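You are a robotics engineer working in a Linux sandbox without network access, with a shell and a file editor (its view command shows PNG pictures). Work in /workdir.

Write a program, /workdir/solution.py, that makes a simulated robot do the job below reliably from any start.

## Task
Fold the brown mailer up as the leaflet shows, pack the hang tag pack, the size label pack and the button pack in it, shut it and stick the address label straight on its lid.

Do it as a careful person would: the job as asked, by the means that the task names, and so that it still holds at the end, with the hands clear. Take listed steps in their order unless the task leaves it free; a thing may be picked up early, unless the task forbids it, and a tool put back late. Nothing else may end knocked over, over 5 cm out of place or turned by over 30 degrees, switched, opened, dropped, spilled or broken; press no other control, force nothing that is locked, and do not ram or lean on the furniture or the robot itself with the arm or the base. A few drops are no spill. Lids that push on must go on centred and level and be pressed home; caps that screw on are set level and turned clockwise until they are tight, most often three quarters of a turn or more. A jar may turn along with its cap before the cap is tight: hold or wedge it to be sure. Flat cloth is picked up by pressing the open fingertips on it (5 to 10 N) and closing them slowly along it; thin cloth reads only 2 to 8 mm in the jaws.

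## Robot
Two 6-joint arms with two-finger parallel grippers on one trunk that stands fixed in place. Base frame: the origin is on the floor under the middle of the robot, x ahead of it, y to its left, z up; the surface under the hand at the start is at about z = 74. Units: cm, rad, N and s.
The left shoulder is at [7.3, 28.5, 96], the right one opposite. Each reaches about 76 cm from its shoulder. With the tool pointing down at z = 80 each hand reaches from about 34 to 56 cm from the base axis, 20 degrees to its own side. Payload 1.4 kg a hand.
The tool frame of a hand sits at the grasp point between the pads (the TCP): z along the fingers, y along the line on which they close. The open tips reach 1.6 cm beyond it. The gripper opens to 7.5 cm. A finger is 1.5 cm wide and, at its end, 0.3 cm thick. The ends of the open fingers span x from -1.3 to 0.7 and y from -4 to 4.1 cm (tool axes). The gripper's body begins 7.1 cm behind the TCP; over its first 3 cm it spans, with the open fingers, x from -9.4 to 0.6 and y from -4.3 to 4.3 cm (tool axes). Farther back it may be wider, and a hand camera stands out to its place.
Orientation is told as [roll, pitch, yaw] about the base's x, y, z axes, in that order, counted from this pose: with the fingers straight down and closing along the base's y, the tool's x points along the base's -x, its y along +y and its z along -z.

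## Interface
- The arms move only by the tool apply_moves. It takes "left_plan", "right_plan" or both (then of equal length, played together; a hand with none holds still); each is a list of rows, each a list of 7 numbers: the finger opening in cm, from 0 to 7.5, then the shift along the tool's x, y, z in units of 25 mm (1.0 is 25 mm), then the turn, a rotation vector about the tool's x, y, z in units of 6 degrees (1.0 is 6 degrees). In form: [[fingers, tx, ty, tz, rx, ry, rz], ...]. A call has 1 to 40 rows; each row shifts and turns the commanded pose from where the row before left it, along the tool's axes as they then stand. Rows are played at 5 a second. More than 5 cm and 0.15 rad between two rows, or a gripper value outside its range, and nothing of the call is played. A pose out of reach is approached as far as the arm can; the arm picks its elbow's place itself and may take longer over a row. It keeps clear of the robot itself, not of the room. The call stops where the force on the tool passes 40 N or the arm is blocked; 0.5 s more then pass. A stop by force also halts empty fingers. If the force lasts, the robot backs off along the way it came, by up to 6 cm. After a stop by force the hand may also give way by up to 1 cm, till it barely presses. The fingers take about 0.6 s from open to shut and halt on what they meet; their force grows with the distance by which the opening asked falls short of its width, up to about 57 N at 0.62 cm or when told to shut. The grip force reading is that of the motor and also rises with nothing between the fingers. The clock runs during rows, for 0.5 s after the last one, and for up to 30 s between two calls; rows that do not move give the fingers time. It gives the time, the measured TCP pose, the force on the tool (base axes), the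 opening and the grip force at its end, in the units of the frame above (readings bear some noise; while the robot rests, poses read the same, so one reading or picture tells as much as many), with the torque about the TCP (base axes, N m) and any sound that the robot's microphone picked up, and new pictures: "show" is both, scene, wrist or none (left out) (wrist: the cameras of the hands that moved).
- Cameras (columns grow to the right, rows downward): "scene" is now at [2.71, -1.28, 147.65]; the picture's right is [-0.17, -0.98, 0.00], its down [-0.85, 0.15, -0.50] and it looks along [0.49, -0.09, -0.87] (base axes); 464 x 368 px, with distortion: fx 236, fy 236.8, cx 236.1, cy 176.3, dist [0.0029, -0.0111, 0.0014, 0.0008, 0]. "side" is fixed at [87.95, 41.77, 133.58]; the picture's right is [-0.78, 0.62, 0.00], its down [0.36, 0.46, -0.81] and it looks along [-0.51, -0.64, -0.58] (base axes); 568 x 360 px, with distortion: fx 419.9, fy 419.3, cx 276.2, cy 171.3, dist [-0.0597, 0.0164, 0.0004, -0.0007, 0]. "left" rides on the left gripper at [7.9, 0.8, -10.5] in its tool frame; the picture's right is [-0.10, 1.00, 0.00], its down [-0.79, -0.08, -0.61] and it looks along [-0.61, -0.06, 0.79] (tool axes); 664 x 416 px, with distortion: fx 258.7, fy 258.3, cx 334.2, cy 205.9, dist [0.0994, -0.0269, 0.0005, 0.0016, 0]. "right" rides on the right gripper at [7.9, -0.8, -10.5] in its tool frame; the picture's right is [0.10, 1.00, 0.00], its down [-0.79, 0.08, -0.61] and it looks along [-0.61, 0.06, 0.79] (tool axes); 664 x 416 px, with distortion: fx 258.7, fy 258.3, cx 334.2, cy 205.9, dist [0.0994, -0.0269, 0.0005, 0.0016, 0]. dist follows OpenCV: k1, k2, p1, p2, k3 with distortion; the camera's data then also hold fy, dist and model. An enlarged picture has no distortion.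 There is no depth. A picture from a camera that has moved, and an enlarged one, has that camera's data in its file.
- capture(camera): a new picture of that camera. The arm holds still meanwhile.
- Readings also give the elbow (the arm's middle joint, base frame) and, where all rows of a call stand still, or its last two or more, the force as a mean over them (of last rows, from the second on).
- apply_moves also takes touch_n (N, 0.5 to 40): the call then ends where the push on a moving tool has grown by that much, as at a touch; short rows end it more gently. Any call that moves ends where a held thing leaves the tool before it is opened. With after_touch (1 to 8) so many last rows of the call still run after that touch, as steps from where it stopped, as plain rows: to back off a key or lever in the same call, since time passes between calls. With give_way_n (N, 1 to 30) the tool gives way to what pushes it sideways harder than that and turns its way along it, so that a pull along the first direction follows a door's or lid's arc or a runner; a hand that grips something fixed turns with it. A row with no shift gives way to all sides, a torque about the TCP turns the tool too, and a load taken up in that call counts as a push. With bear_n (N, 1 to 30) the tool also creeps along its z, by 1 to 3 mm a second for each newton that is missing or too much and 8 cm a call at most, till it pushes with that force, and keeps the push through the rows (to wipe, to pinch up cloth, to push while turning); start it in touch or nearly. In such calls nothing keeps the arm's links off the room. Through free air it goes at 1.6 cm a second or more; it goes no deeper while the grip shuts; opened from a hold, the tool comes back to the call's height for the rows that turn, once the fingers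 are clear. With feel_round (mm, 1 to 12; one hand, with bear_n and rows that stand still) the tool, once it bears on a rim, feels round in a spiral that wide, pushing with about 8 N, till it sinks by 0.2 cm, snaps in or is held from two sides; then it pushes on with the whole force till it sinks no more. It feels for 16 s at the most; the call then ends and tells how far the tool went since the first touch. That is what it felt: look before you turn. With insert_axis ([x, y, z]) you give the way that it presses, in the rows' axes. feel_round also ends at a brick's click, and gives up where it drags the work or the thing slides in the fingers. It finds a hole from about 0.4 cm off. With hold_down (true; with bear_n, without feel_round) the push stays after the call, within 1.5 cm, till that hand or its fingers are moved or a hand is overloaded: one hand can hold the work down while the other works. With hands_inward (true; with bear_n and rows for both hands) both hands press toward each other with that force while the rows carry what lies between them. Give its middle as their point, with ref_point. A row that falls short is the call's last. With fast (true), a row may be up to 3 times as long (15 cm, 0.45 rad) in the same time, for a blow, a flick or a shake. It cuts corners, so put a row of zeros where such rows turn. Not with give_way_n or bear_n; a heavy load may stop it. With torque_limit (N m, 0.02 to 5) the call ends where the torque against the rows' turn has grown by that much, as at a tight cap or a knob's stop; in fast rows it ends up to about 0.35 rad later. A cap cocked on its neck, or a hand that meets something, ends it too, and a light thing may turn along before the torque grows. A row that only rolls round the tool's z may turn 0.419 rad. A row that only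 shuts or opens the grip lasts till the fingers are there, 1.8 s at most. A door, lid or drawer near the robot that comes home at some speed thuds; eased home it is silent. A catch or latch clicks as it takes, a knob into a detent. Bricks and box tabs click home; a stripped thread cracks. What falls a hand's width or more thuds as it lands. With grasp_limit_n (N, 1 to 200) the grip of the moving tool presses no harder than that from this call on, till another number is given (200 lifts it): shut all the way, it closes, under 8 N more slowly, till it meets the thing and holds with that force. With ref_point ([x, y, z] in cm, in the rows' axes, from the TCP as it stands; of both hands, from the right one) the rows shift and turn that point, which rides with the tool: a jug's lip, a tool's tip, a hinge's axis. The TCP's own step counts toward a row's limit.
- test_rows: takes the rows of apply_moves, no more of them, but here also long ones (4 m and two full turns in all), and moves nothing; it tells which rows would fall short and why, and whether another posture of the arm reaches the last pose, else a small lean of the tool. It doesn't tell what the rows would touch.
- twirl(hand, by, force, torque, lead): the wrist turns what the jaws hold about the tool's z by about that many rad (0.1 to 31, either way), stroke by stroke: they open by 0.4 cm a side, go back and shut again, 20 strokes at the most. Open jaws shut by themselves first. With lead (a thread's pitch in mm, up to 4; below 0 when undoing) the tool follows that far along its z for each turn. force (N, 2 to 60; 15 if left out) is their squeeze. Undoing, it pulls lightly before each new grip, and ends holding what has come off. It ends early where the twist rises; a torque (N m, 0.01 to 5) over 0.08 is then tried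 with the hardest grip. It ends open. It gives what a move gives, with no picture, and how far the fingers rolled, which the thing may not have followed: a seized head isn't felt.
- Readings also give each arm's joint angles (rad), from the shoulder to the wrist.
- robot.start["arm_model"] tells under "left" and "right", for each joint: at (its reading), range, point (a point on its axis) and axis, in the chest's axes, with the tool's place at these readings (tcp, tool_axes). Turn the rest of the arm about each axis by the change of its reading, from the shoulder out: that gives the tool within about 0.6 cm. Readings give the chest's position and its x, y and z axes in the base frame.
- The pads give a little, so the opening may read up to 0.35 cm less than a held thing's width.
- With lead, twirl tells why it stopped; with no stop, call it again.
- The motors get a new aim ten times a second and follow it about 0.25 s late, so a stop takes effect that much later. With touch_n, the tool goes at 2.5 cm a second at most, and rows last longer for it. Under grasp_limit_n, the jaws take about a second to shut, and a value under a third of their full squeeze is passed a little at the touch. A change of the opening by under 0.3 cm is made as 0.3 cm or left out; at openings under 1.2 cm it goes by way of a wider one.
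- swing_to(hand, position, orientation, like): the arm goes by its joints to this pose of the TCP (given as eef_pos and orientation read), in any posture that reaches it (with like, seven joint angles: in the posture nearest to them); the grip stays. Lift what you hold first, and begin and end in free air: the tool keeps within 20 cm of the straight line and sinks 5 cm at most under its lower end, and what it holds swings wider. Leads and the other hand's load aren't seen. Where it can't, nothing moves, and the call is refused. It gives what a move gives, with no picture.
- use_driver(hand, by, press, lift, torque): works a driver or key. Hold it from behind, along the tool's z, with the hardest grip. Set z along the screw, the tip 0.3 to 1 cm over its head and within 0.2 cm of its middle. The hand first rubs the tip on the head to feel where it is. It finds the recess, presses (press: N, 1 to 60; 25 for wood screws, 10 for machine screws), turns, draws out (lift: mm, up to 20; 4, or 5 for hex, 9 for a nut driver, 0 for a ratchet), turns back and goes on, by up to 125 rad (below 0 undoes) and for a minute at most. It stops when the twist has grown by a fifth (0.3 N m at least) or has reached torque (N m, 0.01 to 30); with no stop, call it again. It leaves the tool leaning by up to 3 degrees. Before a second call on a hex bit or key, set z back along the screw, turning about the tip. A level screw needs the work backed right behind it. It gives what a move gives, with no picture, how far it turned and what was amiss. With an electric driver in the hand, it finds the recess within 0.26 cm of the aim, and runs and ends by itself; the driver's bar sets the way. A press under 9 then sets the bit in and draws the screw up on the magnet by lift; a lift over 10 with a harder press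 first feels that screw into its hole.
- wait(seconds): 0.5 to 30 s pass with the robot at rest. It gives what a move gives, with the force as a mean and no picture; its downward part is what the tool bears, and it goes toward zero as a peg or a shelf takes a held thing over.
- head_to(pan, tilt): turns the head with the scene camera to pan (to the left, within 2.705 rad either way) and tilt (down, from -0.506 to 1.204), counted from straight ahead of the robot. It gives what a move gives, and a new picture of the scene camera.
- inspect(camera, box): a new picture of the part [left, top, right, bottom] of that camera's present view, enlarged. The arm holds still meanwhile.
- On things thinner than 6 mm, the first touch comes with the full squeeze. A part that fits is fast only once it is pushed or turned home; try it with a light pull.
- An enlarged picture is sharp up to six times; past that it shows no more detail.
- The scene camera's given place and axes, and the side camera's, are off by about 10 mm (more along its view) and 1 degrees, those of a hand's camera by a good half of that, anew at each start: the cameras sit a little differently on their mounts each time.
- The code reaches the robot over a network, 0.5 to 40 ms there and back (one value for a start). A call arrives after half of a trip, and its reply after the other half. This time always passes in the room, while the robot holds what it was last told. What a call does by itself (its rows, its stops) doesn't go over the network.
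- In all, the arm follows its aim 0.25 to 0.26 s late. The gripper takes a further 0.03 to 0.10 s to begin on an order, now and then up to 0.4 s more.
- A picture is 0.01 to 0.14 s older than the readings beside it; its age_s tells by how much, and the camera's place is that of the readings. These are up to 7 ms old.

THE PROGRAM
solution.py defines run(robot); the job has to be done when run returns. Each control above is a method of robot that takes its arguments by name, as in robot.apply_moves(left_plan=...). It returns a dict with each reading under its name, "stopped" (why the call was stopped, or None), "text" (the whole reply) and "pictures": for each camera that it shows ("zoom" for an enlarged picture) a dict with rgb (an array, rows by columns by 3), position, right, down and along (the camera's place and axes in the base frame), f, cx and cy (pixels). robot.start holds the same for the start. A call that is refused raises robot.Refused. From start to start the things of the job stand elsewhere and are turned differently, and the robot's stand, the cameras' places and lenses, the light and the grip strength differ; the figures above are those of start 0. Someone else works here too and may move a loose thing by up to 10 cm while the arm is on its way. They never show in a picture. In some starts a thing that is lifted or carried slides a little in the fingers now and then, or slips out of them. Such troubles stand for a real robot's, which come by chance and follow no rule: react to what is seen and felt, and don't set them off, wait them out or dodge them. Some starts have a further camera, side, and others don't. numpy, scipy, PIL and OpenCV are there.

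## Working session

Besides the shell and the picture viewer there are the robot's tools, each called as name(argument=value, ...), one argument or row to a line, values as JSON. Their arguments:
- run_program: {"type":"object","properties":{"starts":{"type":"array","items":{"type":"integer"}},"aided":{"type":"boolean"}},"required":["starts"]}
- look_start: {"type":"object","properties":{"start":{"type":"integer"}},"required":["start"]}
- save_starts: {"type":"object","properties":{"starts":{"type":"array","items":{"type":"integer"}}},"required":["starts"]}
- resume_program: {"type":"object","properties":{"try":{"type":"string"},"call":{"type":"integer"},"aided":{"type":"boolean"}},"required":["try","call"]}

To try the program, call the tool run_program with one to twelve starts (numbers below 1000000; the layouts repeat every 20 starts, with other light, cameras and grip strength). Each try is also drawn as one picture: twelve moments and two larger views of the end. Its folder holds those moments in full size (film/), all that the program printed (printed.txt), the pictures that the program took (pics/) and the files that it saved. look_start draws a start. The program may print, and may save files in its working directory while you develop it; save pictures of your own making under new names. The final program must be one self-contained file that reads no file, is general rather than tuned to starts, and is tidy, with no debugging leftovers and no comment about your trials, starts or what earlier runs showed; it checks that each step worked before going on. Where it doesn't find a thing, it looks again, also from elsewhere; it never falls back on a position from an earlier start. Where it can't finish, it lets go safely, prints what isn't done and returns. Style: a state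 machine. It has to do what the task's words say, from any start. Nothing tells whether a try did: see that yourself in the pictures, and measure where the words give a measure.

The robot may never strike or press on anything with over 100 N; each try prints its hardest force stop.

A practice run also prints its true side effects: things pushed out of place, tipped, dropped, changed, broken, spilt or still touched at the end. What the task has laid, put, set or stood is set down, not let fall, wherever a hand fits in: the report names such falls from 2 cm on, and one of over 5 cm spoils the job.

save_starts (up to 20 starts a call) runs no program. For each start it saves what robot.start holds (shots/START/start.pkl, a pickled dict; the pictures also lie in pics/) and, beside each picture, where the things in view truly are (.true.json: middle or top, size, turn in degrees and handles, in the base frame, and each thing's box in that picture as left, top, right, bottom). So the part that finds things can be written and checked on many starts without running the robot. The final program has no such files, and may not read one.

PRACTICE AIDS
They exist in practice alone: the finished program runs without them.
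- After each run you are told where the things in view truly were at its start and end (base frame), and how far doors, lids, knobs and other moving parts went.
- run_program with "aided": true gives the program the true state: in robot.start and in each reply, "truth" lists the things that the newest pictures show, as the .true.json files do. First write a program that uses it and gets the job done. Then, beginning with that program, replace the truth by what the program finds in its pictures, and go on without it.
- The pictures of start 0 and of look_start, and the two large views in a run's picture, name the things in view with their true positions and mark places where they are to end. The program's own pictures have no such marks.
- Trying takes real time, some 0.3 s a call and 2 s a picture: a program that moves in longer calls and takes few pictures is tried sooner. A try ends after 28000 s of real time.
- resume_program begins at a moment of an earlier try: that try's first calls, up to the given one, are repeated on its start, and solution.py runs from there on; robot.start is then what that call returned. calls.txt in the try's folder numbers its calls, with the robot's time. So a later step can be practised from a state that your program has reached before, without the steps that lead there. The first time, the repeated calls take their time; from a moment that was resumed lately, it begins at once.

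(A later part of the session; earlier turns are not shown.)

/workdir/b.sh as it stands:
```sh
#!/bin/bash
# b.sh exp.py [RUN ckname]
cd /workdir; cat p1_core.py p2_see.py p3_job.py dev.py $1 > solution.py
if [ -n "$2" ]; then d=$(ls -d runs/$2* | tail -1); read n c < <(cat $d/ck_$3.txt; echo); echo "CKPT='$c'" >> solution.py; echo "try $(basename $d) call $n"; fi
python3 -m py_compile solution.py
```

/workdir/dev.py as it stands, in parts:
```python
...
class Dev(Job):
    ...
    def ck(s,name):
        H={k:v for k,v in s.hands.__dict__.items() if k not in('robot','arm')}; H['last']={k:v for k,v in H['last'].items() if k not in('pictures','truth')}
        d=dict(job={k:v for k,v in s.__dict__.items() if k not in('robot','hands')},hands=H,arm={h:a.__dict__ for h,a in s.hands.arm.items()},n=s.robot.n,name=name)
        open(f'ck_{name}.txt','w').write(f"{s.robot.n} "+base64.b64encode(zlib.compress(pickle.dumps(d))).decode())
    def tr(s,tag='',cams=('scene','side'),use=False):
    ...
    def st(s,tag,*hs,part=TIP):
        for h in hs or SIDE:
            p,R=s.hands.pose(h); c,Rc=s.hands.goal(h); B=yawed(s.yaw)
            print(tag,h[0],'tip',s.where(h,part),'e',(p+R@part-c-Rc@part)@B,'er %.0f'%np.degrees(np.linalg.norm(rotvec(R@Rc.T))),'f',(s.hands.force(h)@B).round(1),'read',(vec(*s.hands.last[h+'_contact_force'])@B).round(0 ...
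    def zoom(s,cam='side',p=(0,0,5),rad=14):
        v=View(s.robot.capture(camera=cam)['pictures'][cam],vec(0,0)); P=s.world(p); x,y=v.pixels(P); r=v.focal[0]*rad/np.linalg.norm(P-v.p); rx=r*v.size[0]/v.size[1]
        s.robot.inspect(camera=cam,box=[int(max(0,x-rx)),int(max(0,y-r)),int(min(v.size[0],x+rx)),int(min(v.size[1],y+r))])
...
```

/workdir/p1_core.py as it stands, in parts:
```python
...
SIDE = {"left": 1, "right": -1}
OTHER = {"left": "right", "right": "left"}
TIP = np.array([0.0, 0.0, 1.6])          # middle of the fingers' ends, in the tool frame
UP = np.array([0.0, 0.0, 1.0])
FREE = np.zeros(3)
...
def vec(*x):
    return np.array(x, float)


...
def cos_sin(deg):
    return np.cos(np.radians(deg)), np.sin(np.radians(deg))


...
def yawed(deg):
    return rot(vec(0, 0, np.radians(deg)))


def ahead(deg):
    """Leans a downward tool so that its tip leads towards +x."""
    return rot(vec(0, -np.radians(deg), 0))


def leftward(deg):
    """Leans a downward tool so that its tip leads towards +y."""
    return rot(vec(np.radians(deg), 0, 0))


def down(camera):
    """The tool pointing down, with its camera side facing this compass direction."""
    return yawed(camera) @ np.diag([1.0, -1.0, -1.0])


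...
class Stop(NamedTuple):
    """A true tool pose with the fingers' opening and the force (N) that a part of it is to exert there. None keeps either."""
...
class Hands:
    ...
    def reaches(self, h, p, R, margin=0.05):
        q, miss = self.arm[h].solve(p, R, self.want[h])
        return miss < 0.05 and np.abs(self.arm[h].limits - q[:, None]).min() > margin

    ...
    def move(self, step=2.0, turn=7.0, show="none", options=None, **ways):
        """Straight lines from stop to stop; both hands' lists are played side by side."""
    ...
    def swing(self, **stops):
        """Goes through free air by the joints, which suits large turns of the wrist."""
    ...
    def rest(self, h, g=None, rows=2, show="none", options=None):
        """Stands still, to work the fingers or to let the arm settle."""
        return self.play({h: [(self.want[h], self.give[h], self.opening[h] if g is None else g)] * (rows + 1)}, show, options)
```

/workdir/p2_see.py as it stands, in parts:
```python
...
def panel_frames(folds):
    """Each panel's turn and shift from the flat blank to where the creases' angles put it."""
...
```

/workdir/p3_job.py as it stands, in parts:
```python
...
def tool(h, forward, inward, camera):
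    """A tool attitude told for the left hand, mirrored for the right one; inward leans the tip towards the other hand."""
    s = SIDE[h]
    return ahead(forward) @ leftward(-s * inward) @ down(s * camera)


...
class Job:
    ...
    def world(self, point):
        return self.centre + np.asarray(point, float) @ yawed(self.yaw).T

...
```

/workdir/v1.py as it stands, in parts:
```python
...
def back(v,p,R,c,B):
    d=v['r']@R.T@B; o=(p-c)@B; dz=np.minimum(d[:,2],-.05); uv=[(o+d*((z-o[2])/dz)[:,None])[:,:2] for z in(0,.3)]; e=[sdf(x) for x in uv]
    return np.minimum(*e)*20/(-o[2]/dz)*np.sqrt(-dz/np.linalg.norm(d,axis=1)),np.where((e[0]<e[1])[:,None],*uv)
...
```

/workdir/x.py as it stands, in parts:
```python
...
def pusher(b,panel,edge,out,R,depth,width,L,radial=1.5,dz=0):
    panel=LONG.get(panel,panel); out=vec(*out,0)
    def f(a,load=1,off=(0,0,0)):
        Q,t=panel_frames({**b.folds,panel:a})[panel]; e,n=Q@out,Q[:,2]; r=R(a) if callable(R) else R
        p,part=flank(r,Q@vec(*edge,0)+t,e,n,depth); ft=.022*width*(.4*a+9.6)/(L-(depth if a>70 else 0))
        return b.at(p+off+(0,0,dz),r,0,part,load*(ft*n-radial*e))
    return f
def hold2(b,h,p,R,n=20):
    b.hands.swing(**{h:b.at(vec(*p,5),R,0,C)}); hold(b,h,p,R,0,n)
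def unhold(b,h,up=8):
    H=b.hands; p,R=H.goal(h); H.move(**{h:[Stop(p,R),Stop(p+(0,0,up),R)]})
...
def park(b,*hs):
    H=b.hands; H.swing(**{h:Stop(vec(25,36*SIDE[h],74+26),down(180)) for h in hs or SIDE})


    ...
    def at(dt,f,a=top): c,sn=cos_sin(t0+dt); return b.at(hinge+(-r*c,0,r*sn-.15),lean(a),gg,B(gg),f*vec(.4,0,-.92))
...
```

resume_program(
  try="058_start9",
  call=261,
  aided=true,
)

```text
start 9: the program ran to its end; ended at 432 s after 41 calls; force stops 1, the hardest at 40 N; side effects: none; picture: runs/059_start9/film.png
truly, at the start (base frame, cm): brown mailer middle [39.2, 0.7, 74.1], turned -84.0 degrees; hang tag pack middle [48.7, -31.8, 74.8], turned 155.0 degrees; brown mailer inside top [39.6, 0.7, 74.3], turned -84.0 degrees; size label pack middle [55.3, -17.5, 74.8], turned -117.0 degrees; button pack middle [30.2, -20.9, 74.8], turned -93.0 degrees; address label middle [50.1, 25.4, 81.5], turned -56.0 degrees; brown mailer left front ear middle [29.4, 10.7, 74.1], turned to -0.0 degrees (shut 90.0, open 0.0); brown mailer left outer wall middle [37.9, 12.6, 74.1], turned to -0.0 degrees (shut 90.0, open 0.0); brown mailer left wall top middle [37.5, 16.1, 74.1], turned to 0.0 degrees (shut 90.0, open 0.0); brown mailer right inner wall middle [41.2, -18.1, 74.1], turned to 0.0 degrees (shut 90.0, open 0.0); brown mailer front wall middle [30.4, -0.2, 74.1], turned to 0.0 degrees (shut 90.0, open 0.0); brown mailer left inner wall middle [37.1, 19.5, 74.1], turned to 0.0 degrees (shut 90.0, open 0.0); brown mailer right front ear middle [31.7, -11.2, 74.1], turned to -0.0 degrees (shut 90.0, open 0.0); brown mailer right wall top middle [40.8, -14.7, 74.1], turned to 0.0 degrees (shut 90.0, open 0.0);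 brown mailer right outer wall middle [40.4, -11.2, 74.1], turned to -0.0 degrees (shut 90.0, open 0.0); brown mailer left back ear middle [46.6, 12.5, 74.1], turned to 0.0 degrees (shut 90.0, open 0.0)
truly, at the end (base frame, cm): brown mailer middle [41.9, -2.8, 74.2], turned -93.0 degrees; hang tag pack middle [48.7, -31.8, 74.8], turned 155.0 degrees; brown mailer inside top [42.3, -2.9, 74.3], turned -93.0 degrees; size label pack middle [55.5, -23.6, 74.8], turned -112.0 degrees; button pack middle [27.8, -24.1, 74.8], turned -94.0 degrees; address label middle [50.1, 25.4, 81.5], turned -56.0 degrees; yellow t-shirt middle [36.0, 52.3, 76.6], its own corners (two of the hem, then the upper outer ends) [[41.6, 56.8, 76.0], [41.3, 53.6, 74.5], [35.7, 55.1, 74.5], [41.4, 41.9, 74.5]], the middle of its top edge [32.6, 50.7, 74.8], 23% lying open; brown mailer right inner wall middle [40.8, -21.7, 74.2], turned to -0.0 degrees (shut 90.0, open 0.0); brown mailer right front ear middle [34.9, -13.4, 77.1], turned to -0.5 degrees (shut 90.0, open 0.0); brown mailer right wall top middle [41.0, -18.3, 74.2], turned to 0.0 degrees (shut 90.0, open 0.0); brown mailer left front ear middle [36.2, 8.5, 77.1], turned to -0.5 degrees (shut 90.0, open 0.0); brown mailer left inner wall middle [43.0, 16.0, 74.2], turned to -0.1 degrees (shut 90.0, open 0.0); label feeder middle [53.6, 27.8, 77.7], turned -56.0 degrees; shirt tray middle [47.0, 51.5, 76.0], turned -90.0 degrees; brown mailer right outer wall middle [41.2, -14.8, 74.2], turned to 0.0 degrees (shut 90.0, open 0.0); brown mailer left wall top middle [42.8, 12.6, 74.2], turned to -0.0 degrees (shut 90.0, open 0.0)
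truly, parts that move: brown mailer left front ear turns from 90 (shut) to 0 (open) degrees: -0 at the start, -2 to -0 on the way, -0.5 at the end; brown mailer left outer wall turns from 90 (shut) to 0 (open) degrees: -0 at the start, -0 to 0.2 on the way, 0.1 at the end; brown mailer left wall top turns from 90 (shut) to 0 (open) degrees: 0 at the start, 0 to 0.2 on the way, -0 at the end; brown mailer right inner wall turns from 90 (shut) to 0 (open) degrees: 0 at the start, 0 to 0.1 on the way, -0 at the end; brown mailer front wall turns from 90 (shut) to 0 (open) degrees: 0 at the start, 0 to 135.5 on the way, 76.8 at the end; brown mailer left inner wall turns from 90 (shut) to 0 (open) degrees: 0 at the start, -0.1 to 0 on the way, -0.1 at the end; brown mailer right front ear turns from 90 (shut) to 0 (open) degrees: -0 at the start, -2 to 0.5 on the way, -0.5 at the end; brown mailer right wall top turns from 90 (shut) to 0 (open) degrees: 0 at the start, 0 to 0.3 on the way, 0 at the end
36 4.665550053986362
>> 128 ([39.0, -4.3, 74.1], 2.0, 0) F=119 lbe=85 rbe=90
B r tip [-4.29 -4.63  3.18] e [-0.44 -0.63  0.14] er 1 f [  2.6   1.3 -15.2] read [-7. -0. 15.] g 4.61
3.334165563119088 114.5203826323501
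8 r tip [-3.55 -4.57  1.9 ] e [ 0.48 -0.57 -1.15] er 2 f [ 3.1 -0.1 -3.5] read [1. 0. 4.] g 4.67
>>  ([40.4, -4.1, 74.1], 3.0, 0) F=108 lbe=85 rbe=90
12 r tip [-2.15 -4.8   1.48] e [ 1.77 -0.8  -1.51] er 5 f [ 3.3  0.5 -5.6] read [-2. -0.  4.] g 4.67
>>  ([41.9, -4.0, 74.1], 4.0, 0) F=103 lbe=85 rbe=90
16 r tip [-0.97 -4.98  1.07] e [ 2.86 -0.98 -1.85] er 7 f [ 3.5  0.4 -7.1] read [ 0. -1.  8.] g 4.67
>>  ([43.2, -4.0, 74.1], 4.0, 0) F=98 lbe=85 rbe=90
20 r tip [-0.64 -5.05  0.8 ] e [ 3.09 -1.05 -2.06] er 8 f [ 5.3  0.2 -9.4] read [-4.  1.  8.] g 4.67
>>  ([43.5, -4.0, 74.1], 4.0, 0) F=97 lbe=85 rbe=90
24 r tip [-0.23 -5.17  0.54] e [ 3.41 -1.17 -2.25] er 9 f [  6.4  -0.2 -11.2] read [-4.  1.  8.] g 4.7
>>  ([43.9, -4.1, 74.1], 5.0, 0) F=94 lbe=85 rbe=90
>> rest ([41.7, -3.5, 74.2], 1.0, 0) F=77 lbe=85 rbe=90
>> held ([45.5, -3.6, 74.1], 4.0, 0) F=78 lbe=85 rbe=90
>> rest ([42.0, -3.3, 74.2], -1.0, 0) F=76 lbe=85 rbe=90
>> held ([46.2, -3.3, 74.1], 3.0, 0) F=78 lbe=85 rbe=90
>> rest ([42.1, -3.0, 74.2], -3.0, 0) F=77 lbe=85 rbe=89
>>  ([41.9, -2.8, 74.2], -3.0, 0)
```

```bash
cd /workdir && cat > x1.py <<'EOF'
def run(robot):
    b=Dev(robot); H=b.hands; h='right'
    hold2(b,'left',(3,6),tool('left',20,30,130),17); b.st('hold','left')
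    R=lambda a:ahead(np.interp(a,[80,120],[20,0]))@leftward(20)@down(270)
    f=pusher(b,'F',(-11.85,-4),(-1,0),R,1.2,17,6.18,radial=0); o=vec(-1,0,0)
    H.swing(**{h:f(78,0,2*o+(0,0,4))}); H.move(**{h:[f(78,0,1.5*o),f(78,0),f(90),f(105),f(120),f(133)]}); b.st('133',h); b.tr('',[h,'side'])
    for k in (1.5,2,2.5,3): H.move(**{h:[f(136+2*k,k)]*2}); b.st(str(k),h); b.tr('',[h,'side'])
    b.zoom('side',(-5,0,2),10)
    for k in range(3):
        if k: H.move(**{h:[f(90),f(105),f(120),f(133),f(140,2)]}); H.last=b.robot.wait(seconds=30); b.tr('held',[h,'side'])
        H.move(**{h:[f(133),f(120,.7),f(100,.4),f(80,0),f(70,0)]}); b.tr('rest',[h,'side'])
    H.move(**{h:f(70,0,(0,0,5))}); park(b,h); unhold(b,'left'); park(b,'left'); b.tr('',use=True); b.ck('F')
EOF
cat xl.py x1.py > x.py; ./b.sh x.py 058 F
```

```text
try 058_start9 call 261
```

resume_program(
  try="058_start9",
  call=261,
  aided=true,
)

```text
start 9: the program ran to its end; ended at 437 s after 48 calls; force stops 0; side effects: none; picture: runs/060_start9/film.png
truly, at the start (base frame, cm): brown mailer middle [39.2, 0.7, 74.1], turned -84.0 degrees; hang tag pack middle [48.7, -31.8, 74.8], turned 155.0 degrees; brown mailer inside top [39.6, 0.7, 74.3], turned -84.0 degrees; size label pack middle [55.3, -17.5, 74.8], turned -117.0 degrees; button pack middle [30.2, -20.9, 74.8], turned -93.0 degrees; address label middle [50.1, 25.4, 81.5], turned -56.0 degrees; brown mailer left front ear middle [29.4, 10.7, 74.1], turned to -0.0 degrees (shut 90.0, open 0.0); brown mailer left outer wall middle [37.9, 12.6, 74.1], turned to -0.0 degrees (shut 90.0, open 0.0); brown mailer left wall top middle [37.5, 16.1, 74.1], turned to 0.0 degrees (shut 90.0, open 0.0); brown mailer right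 inner wall middle [41.2, -18.1, 74.1], turned to 0.0 degrees (shut 90.0, open 0.0); brown mailer front wall middle [30.4, -0.2, 74.1], turned to 0.0 degrees (shut 90.0, open 0.0); brown mailer left inner wall middle [37.1, 19.5, 74.1], turned to 0.0 degrees (shut 90.0, open 0.0); brown mailer right front ear middle [31.7, -11.2, 74.1], turned to -0.0 degrees (shut 90.0, open 0.0); brown mailer right wall top middle [40.8, -14.7, 74.1], turned to 0.0 degrees (shut 90.0, open 0.0); brown mailer right outer wall middle [40.4, -11.2, 74.1], turned to -0.0 degrees (shut 90.0, open 0.0); brown mailer left back ear middle [46.6, 12.5, 74.1], turned to 0.0 degrees (shut 90.0, open 0.0)
truly, at the end (base frame, cm): brown mailer middle [39.3, -4.4, 74.2], turned -87.0 degrees; hang tag pack middle [48.7, -31.8, 74.8], turned 155.0 degrees; brown mailer inside top [39.7, -4.4, 74.3], turned -87.0 degrees; size label pack middle [55.5, -23.6, 74.8], turned -112.0 degrees; button pack middle [27.8, -24.1, 74.8], turned -94.0 degrees; address label middle [50.1, 25.4, 81.5], turned -56.0 degrees; yellow t-shirt middle [36.0, 52.3, 76.6], its own corners (two of the hem, then the upper outer ends) [[41.6, 56.8, 76.0], [41.3, 53.6, 74.5], [35.7, 55.1, 74.5], [41.4, 41.9, 74.5]], the middle of its top edge [32.6, 50.7, 74.8], 23% lying open; brown mailer right front ear middle [33.6, -15.7, 77.1], turned to -8.0 degrees (shut 90.0, open 0.0); brown mailer right inner wall middle [40.3, -23.3, 74.2], turned to -0.0 degrees (shut 90.0, open 0.0); brown mailer right wall top middle [40.1, -19.9, 74.2], turned to 0.1 degrees (shut 90.0, open 0.0); brown mailer left inner wall middle [38.3, 14.5, 74.2], turned to -0.0 degrees (shut 90.0, open 0.0); brown mailer right outer wall middle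 [39.9, -16.4, 74.2], turned to 0.0 degrees (shut 90.0, open 0.0); brown mailer left front ear middle [32.4, 6.2, 77.1], turned to -8.0 degrees (shut 90.0, open 0.0); label feeder middle [53.6, 27.8, 77.7], turned -56.0 degrees; brown mailer left wall top middle [38.4, 11.1, 74.2], turned to 0.0 degrees (shut 90.0, open 0.0); shirt tray middle [47.0, 51.5, 76.0], turned -90.0 degrees
truly, parts that move: brown mailer left front ear turns from 90 (shut) to 0 (open) degrees: -0 at the start, -23.7 to -0 on the way, -8 at the end; brown mailer left outer wall turns from 90 (shut) to 0 (open) degrees: -0 at the start, -0 to 0.1 on the way, 0 at the end; brown mailer left wall top turns from 90 (shut) to 0 (open) degrees: 0 at the start, 0 to 0 on the way, 0 at the end; brown mailer right inner wall turns from 90 (shut) to 0 (open) degrees: 0 at the start, 0 to 0 on the way, -0 at the end; brown mailer front wall turns from 90 (shut) to 0 (open) degrees: 0 at the start, 0 to 145.3 on the way, 84.5 at the end; brown mailer left inner wall turns from 90 (shut) to 0 (open) degrees: 0 at the start, 0 to 0 on the way, -0 at the end; brown mailer right front ear turns from 90 (shut) to 0 (open) degrees: -0 at the start, -23.7 to -0 on the way, -8 at the end; brown mailer right wall top turns from 90 (shut) to 0 (open) degrees: 0 at the start, 0 to 0.1 on the way, 0.1 at the end
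hold l tip [2.94 5.61 0.23] e [-0.34  0.01 -0.42] er 0 f [ -1.1   1.7 -14.6] read [-1. -1. 19.] g 0.0
133 r tip [-1.97 -4.1   4.11] e [ 0.64 -0.1   0.22] er 2 f [ 2.4  0.3 -3.3] read [-4. -0.  2.] g 0.0
>>  ([39.0, -4.3, 74.1], 2.0, 0) F=135 lfe=-1 rfe=-1 lbe=85 rbe=90
1.5 r tip [-1.68 -4.12  3.91] e [ 0.11 -0.12  0.38] er 1 f [ 5.1  1.  -7.7] read [-5.  0.  6.] g 0.0
>>  ([39.0, -4.3, 74.1], 2.0, 0) F=138 lfe=-7 rfe=-7 lbe=85 rbe=90
2 r tip [-1.49 -4.12  3.73] e [ 0.24 -0.12  0.26] er 1 f [ 6.4  0.6 -8.9] read [-5. -0.  6.] g 0.0
>>  ([39.0, -4.3, 74.1], 2.0, 0) F=141 lfe=-12 rfe=-12 lbe=85 rbe=90
2.5 r tip [-1.34 -4.13  3.58] e [ 0.34 -0.13  0.17] er 1 f [  7.7   0.5 -10.4] read [-6.  0.  7.] g 0.0
>>  ([39.0, -4.3, 74.1], 2.0, 0) F=143 lfe=-17 rfe=-17 lbe=85 rbe=90
3 r tip [-1.15 -4.12  3.39] e [ 0.47 -0.12  0.05] er 1 f [  9.    0.4 -11.8] read [-7.  1.  9.] g 0.0
>>  ([39.1, -4.3, 74.1], 2.0, 0) F=145 lfe=-24 rfe=-24 lbe=85 rbe=90
>> rest ([39.1, -4.3, 74.1], 2.0, 0) F=84 lfe=-8 rfe=-8 lbe=85
>> held ([39.2, -4.4, 74.1], 3.0, 0) F=143 lfe=-20 rfe=-20 lbe=85 rbe=90
>> rest ([39.2, -4.4, 74.1], 3.0, 0) F=84 lfe=-8 rfe=-8 lbe=85
>> held ([39.3, -4.4, 74.1], 3.0, 0) F=143 lfe=-20 rfe=-20 lbe=85 rbe=90
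>> rest ([39.3, -4.4, 74.1], 3.0, 0) F=84 lfe=-8 rfe=-8 lbe=85
>>  ([39.3, -4.4, 74.2], 3.0, 0) lfe=-8 rfe=-8
```

```bash
cd /workdir
cat >> xl.py <<'EOF'
def front_ear(b,h,top=166,s0=3.7,r=3.4,cycles=1):
    H=b.hands; S=SIDE[h]; name=h+' front ear'; o=OTHER[h]
    hold2(b,o,(1,-S*13),tool(o,10,25,180),15)
    def f(a,g=None,up=0):
        Q,t=panel_frames({**b.folds,name:a})[name]; z=Q@vec(1,0,0); x=Q@vec(0,-S,0)
        return b.at(Q@vec(-5.67-r-up,S*(8.5+s0),.15)+t,np.c_[x,np.cross(z,x),z],g,C)
    a0=max(b.folds[name],-10); a1=a0
    while not H.reaches(h,*f(a1)[:2],.04): a1+=2
    def start(up):
        s=f(a1,4,up); return Stop(s.p+f(a0,4,up).p-s.p,s.R,4)
    H.swing(**{h:start(6)}); H.move(**{h:start(0)}); b.st('in %.0f'%a1,h,part=C); b.tr('',[h])
    H.move(**{h:[f(a1,3),f(a1+3,0)]}); H.rest(h,0,2); b.st('shut',h,part=C)
    for k in range(cycles):
        H.move(**{h:[f(a) for a in np.arange(a1+10 if k==0 else 100,top,12)]+[f(top)]*2}); b.st('top',h,part=C); b.tr('',[h,'side'])
        H.move(**{h:[f(a) for a in np.linspace(top,88,7)]})
    H.rest(h,2.5,1); H.move(**{h:f(88,2.5,7)}); unhold(b,o); b.tr('rest',[h,'side','scene'],True)
EOF
cat > x1.py <<'EOF'
def run(robot):
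    b=Dev(robot); H=b.hands; b.folds['front']=84
    front_ear(b,'right'); park(b); front_ear(b,'left'); park(b); b.tr('',use=True); b.zoom(); b.ck('fe')
EOF
cat xl.py x1.py > x.py; ./b.sh x.py 060 F
```

```text
try 060_start9 call 309
```

resume_program(
  try="060_start9",
  call=309,
  aided=true,
)

```text
start 9: the program ran to its end; ended at 498 s after 50 calls; force stops 0; side effects: none; picture: runs/061_start9/film.png
truly, at the start (base frame, cm): brown mailer middle [39.2, 0.7, 74.1], turned -84.0 degrees; hang tag pack middle [48.7, -31.8, 74.8], turned 155.0 degrees; brown mailer inside top [39.6, 0.7, 74.3], turned -84.0 degrees; size label pack middle [55.3, -17.5, 74.8], turned -117.0 degrees; button pack middle [30.2, -20.9, 74.8], turned -93.0 degrees; address label middle [50.1, 25.4, 81.5], turned -56.0 degrees; brown mailer left front ear middle [29.4, 10.7, 74.1], turned to -0.0 degrees (shut 90.0, open 0.0); brown mailer left outer wall middle [37.9, 12.6, 74.1], turned to -0.0 degrees (shut 90.0, open 0.0); brown mailer left wall top middle [37.5, 16.1, 74.1], turned to 0.0 degrees (shut 90.0, open 0.0); brown mailer right inner wall middle [41.2, -18.1, 74.1], turned to 0.0 degrees (shut 90.0, open 0.0); brown mailer front wall middle [30.4, -0.2, 74.1], turned to 0.0 degrees (shut 90.0, open 0.0); brown mailer left inner wall middle [37.1, 19.5, 74.1], turned to 0.0 degrees (shut 90.0, open 0.0); brown mailer right front ear middle [31.7, -11.2, 74.1], turned to -0.0 degrees (shut 90.0, open 0.0); brown mailer right wall top middle [40.8, -14.7, 74.1], turned to 0.0 degrees (shut 90.0, open 0.0); brown mailer right outer wall middle [40.4, -11.2, 74.1], turned to -0.0 degrees (shut 90.0, open 0.0); brown mailer left back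 ear middle [46.6, 12.5, 74.1], turned to 0.0 degrees (shut 90.0, open 0.0)
truly, at the end (base frame, cm): brown mailer middle [39.0, -4.4, 74.2], turned -87.0 degrees; hang tag pack middle [48.7, -31.8, 74.8], turned 155.0 degrees; brown mailer inside top [39.4, -4.3, 74.3], turned -87.0 degrees; size label pack middle [55.5, -23.6, 74.8], turned -112.0 degrees; button pack middle [27.8, -24.1, 74.8], turned -94.0 degrees; address label middle [50.1, 25.4, 81.5], turned -56.0 degrees; yellow t-shirt middle [36.0, 52.3, 76.6], its own corners (two of the hem, then the upper outer ends) [[41.6, 56.8, 76.0], [41.3, 53.6, 74.5], [35.7, 55.1, 74.5], [41.4, 41.9, 74.5]], the middle of its top edge [32.6, 50.7, 74.8], 23% lying open; brown mailer right inner wall middle [40.2, -23.2, 74.2], turned to -0.0 degrees (shut 90.0, open 0.0); brown mailer right wall top middle [39.9, -19.8, 74.2], turned to 0.6 degrees (shut 90.0, open 0.0); brown mailer right front ear middle [36.0, -13.2, 77.4], turned to 86.5 degrees (shut 90.0, open 0.0); brown mailer left inner wall middle [37.9, 14.5, 74.2], turned to -0.1 degrees (shut 90.0, open 0.0); brown mailer right outer wall middle [39.7, -16.3, 74.1], turned to -0.0 degrees (shut 90.0, open 0.0); label feeder middle [53.6, 27.8, 77.7], turned -56.0 degrees; brown mailer left wall top middle [38.1, 11.1, 74.2], turned to 0.5 degrees (shut 90.0, open 0.0); shirt tray middle [47.0, 51.5, 76.0], turned -90.0 degrees; brown mailer left front ear middle [35.0, 4.1, 77.4], turned to 86.7 degrees (shut 90.0, open 0.0)
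truly, parts that move: brown mailer left front ear turns from 90 (shut) to 0 (open) degrees: -0 at the start, -23.7 to 164.3 on the way, 86.7 at the end; brown mailer left outer wall turns from 90 (shut) to 0 (open) degrees: -0 at the start, -0.1 to 0.1 on the way, 0 at the end; brown mailer left wall top turns from 90 (shut) to 0 (open) degrees: 0 at the start, 0 to 0.5 on the way, 0.5 at the end; brown mailer right inner wall turns from 90 (shut) to 0 (open) degrees: 0 at the start, 0 to 0 on the way, -0 at the end; brown mailer front wall turns from 90 (shut) to 0 (open) degrees: 0 at the start, 0 to 145.3 on the way, 83.4 at the end; brown mailer left inner wall turns from 90 (shut) to 0 (open) degrees: 0 at the start, -0.1 to 0 on the way, -0.1 at the end; brown mailer right front ear turns from 90 (shut) to 0 (open) degrees: -0 at the start, -23.7 to 163.6 on the way, 86.5 at the end; brown mailer right wall top turns from 90 (shut) to 0 (open) degrees: 0 at the start, 0 to 0.6 on the way, 0.6 at the end
in -8 r tip [ -6.57 -12.06   3.7 ] e [-0.04  0.1   0.22] er 0 f [ 0.3  0.3 -1.9] read [-0.  1.  2.] g 4.0
>>  ([39.3, -4.4, 74.1], 3.0, 0) F=84 lfe=-8 rfe=-8 lbe=85
shut r tip [ -6.19 -12.15   3.6 ] e [0.16 0.04 0.1 ] er 1 f [-0.5 -0.1  0.1] read [-1.  1.  0.] g 0.19
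top r tip [-5.02 -4.77  3.64] e [0.11 0.14 0.02] er 2 f [ 0.3 -0.2 -0.4] read [1. 2. 1.] g 0.22
>>  ([39.2, -4.4, 74.1], 3.0, 0) F=83 lfe=-8 rfe=164 lbe=85 rbe=90
>> rest ([39.2, -4.4, 74.2], 3.0, 0) F=84 lfe=-8 rfe=86 lbe=85 rbe=90
in 14 l tip [-6.62 12.11  3.72] e [ 0.15 -0.06  0.27] er 0 f [ 0.5 -0.9 -2.3] read [-1.  1.  0.] g 4.0
>>  ([39.2, -4.4, 74.1], 3.0, 0) F=84 lfe=-8 rfe=86 rbe=90
shut l tip [-4.87 12.12  3.78] e [0.08 0.08 0.14] er 0 f [ 0.2 -0.5 -1.3] read [-1.  1.  0.] g 0.19
top l tip [-4.93  4.58  3.63] e [ 0.21 -0.33  0.01] er 2 f [-0.3  0.4  0.2] read [ 2. -4.  0.] g 0.22
>>  ([39.0, -4.4, 74.1], 3.0, 0) F=82 lfe=164 rfe=86 lbe=85 rbe=90
>> rest ([39.0, -4.4, 74.2], 3.0, 0) F=83 lfe=87 rfe=86 lbe=85 rbe=90
>>  ([39.0, -4.4, 74.2], 3.0, 0) lfe=87 rfe=86
```

```bash
cd /workdir
cat >> xl.py <<'EOF'
def tilted(b,stop,S,tau):
    """the stop as it goes when the box is tipped by tau about its edge on side S"""
    Q=yawed(b.yaw)@leftward(-S*tau)@yawed(-b.yaw); c=b.world((0,S*8.83,.1)); return stop._replace(p=c+Q@(stop.p-c),R=Q@stop.R)
def ear_grip(b,h,B0,lam,r=2.9,s=2.6):
    name=h+' back ear'; S=SIDE[h]; Rf=panel_frames({**b.folds,'back':B0,name:90})[name][0].T@ahead(lam)@down(180)
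    def f(B,g=None,back=0,push=FREE,e=None):
        Q,t=panel_frames({**b.folds,'back':B,name:b.folds[name] if e is None else e})[name]
        return b.at(Q@(vec(5.67+r,S*(8.5+s),.15)-back*Rf[:,2])+t,Q@Rf,g,TIP,push)
    return f
def crank(b,mid=46,end=86):
    H=b.hands; fr=ear_grip(b,'right',0,3); fl=ear_grip(b,'left',mid,3,2.7,2.7)
    H.swing(right=fr(0,4,7)); H.move(right=fr(0,4)); H.rest('right',0,1); b.st('pinch','right')
    H.move(right=[fr(a,push=-1.5*UP) for a in np.linspace(0,mid,7)]); b.tr('mid',['side','scene'])
    H.swing(left=fl(mid,4,7)); H.move(left=fl(mid,4)); b.tr('',['left']); H.rest('left',0,1); b.st('pinch','left')
    H.move(right=fr(mid,0)); H.rest('right',3,1); H.move(right=fr(mid,3,8)); park(b,'right')
    H.move(left=[fl(a,push=-2*UP) for a in np.linspace(mid,end,7)]+[fl(end,push=-8*UP,e=90)]); b.st('held','left'); b.folds['back']=end; b.folds['left back ear']=90
    b.grip=fl(end,push=-8*UP)
def chain(b,h,u0=.3,lam=28,r2=2.7,r1=4.9,tau=18,dbg=True):
    H=b.hands; S=SIDE[h]; o=OTHER[h]
    def face(panel,v,O,I):
        Q,t=panel_frames({**b.folds,h+' outer':O,h+' top':I/2,h+' inner':I/2})[h+' '+panel]; return Q@vec(u0,S*v,0)+t,Q[:,2]
    def att(beta): return leftward(-S*beta)@ahead(lam)@down(180)
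    def one(O,I,beta=68,off=0,load=1,g=0):
        p,n=face('inner',15.81+r2,O,I); F=.255*min(O,.4*O+9.6)/(r2+6.5*cos_sin(I)[0])
        return b.at(p+off,att(beta),g,vec(.6,-S*(g/2+.2),1.6),load*F*n)
    def two(I,gap=.05,O=90):
        p2,n=face('inner',15.81+r2,O,I); p1,m=face('outer',8.83+r1,O,I); p1=p1-gap*m; p1[2]=min(p1[2],p2[2]); d=p2-p1
        beta=np.degrees(np.arctan2(d[2],abs(d[1]))); g=max(1.3,np.linalg.norm(d)-.2*(I<100))
        return b.at(p1,att(beta),g,vec(.6,S*g/2,1.6),1.5*m*(I<140))
    look=lambda tag:(b.st(tag,h),b.tr('',['side',h,o,'scene']),b.zoom('side',(0,S*9,5),12)) if dbg else 0
    H.move(**{o:[tilted(b,b.grip,-S,t) for t in(tau/2,tau)]}); b.tr('tilt',['side','scene'])
    s0=tilted(b,one(0,0,off=vec(0,0,-1.6),load=0),-S,tau); back=s0._replace(p=s0.p+yawed(b.yaw)@vec(0,S*6,0))
    H.swing(**{h:back._replace(p=back.p+(0,0,6))}); H.move(**{h:[back,s0]}); look('under')
    K=[(0,0,1),(8,4,.8),(18,8,.5),(28,12,.2),(36,15,0)]
    H.move(**{h:[tilted(b,one(O,I),-S,tau*k) for O,I,k in K],o:[tilted(b,b.grip,-S,tau*k) for O,I,k in K]}); look('36')
    H.move(**{h:[one(O,I) for O,I in((50,19),(64,23),(78,27),(89,31))]}); look('89'); b.ck('o89')
    H.move(**{h:[one(89,31,g=g) for g in(1.5,3,4)]+[two(I) for I in(35,50,70,90)]}); look('90')
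    H.move(**{h:[two(I) for I in(105,120,135,150)]}); look('150'); b.ck('i150')
    H.move(**{h:[two(I) for I in(160,170)]}); look('170')
    s=b.at((u0,S*8.5,3.7),att(0),0,C); H.move(**{h:[s]*5}); look('shut')
    H.rest(h,3,2); look('open'); H.move(**{h:b.at((u0-4,S*8.5,12),att(0),3,C)})
EOF
cat > x1.py <<'EOF'
def run(robot):
    b=Dev(robot); H=b.hands; print(b.folds); crank(b); b.tr(); b.ck('B'); b.zoom()
    chain(b,'right'); park(b,'right'); b.tr(); b.ck('R')
EOF
cat xl.py x1.py > x.py; ./b.sh x.py 061 fe
```

```text
try 061_start9 call 359
```

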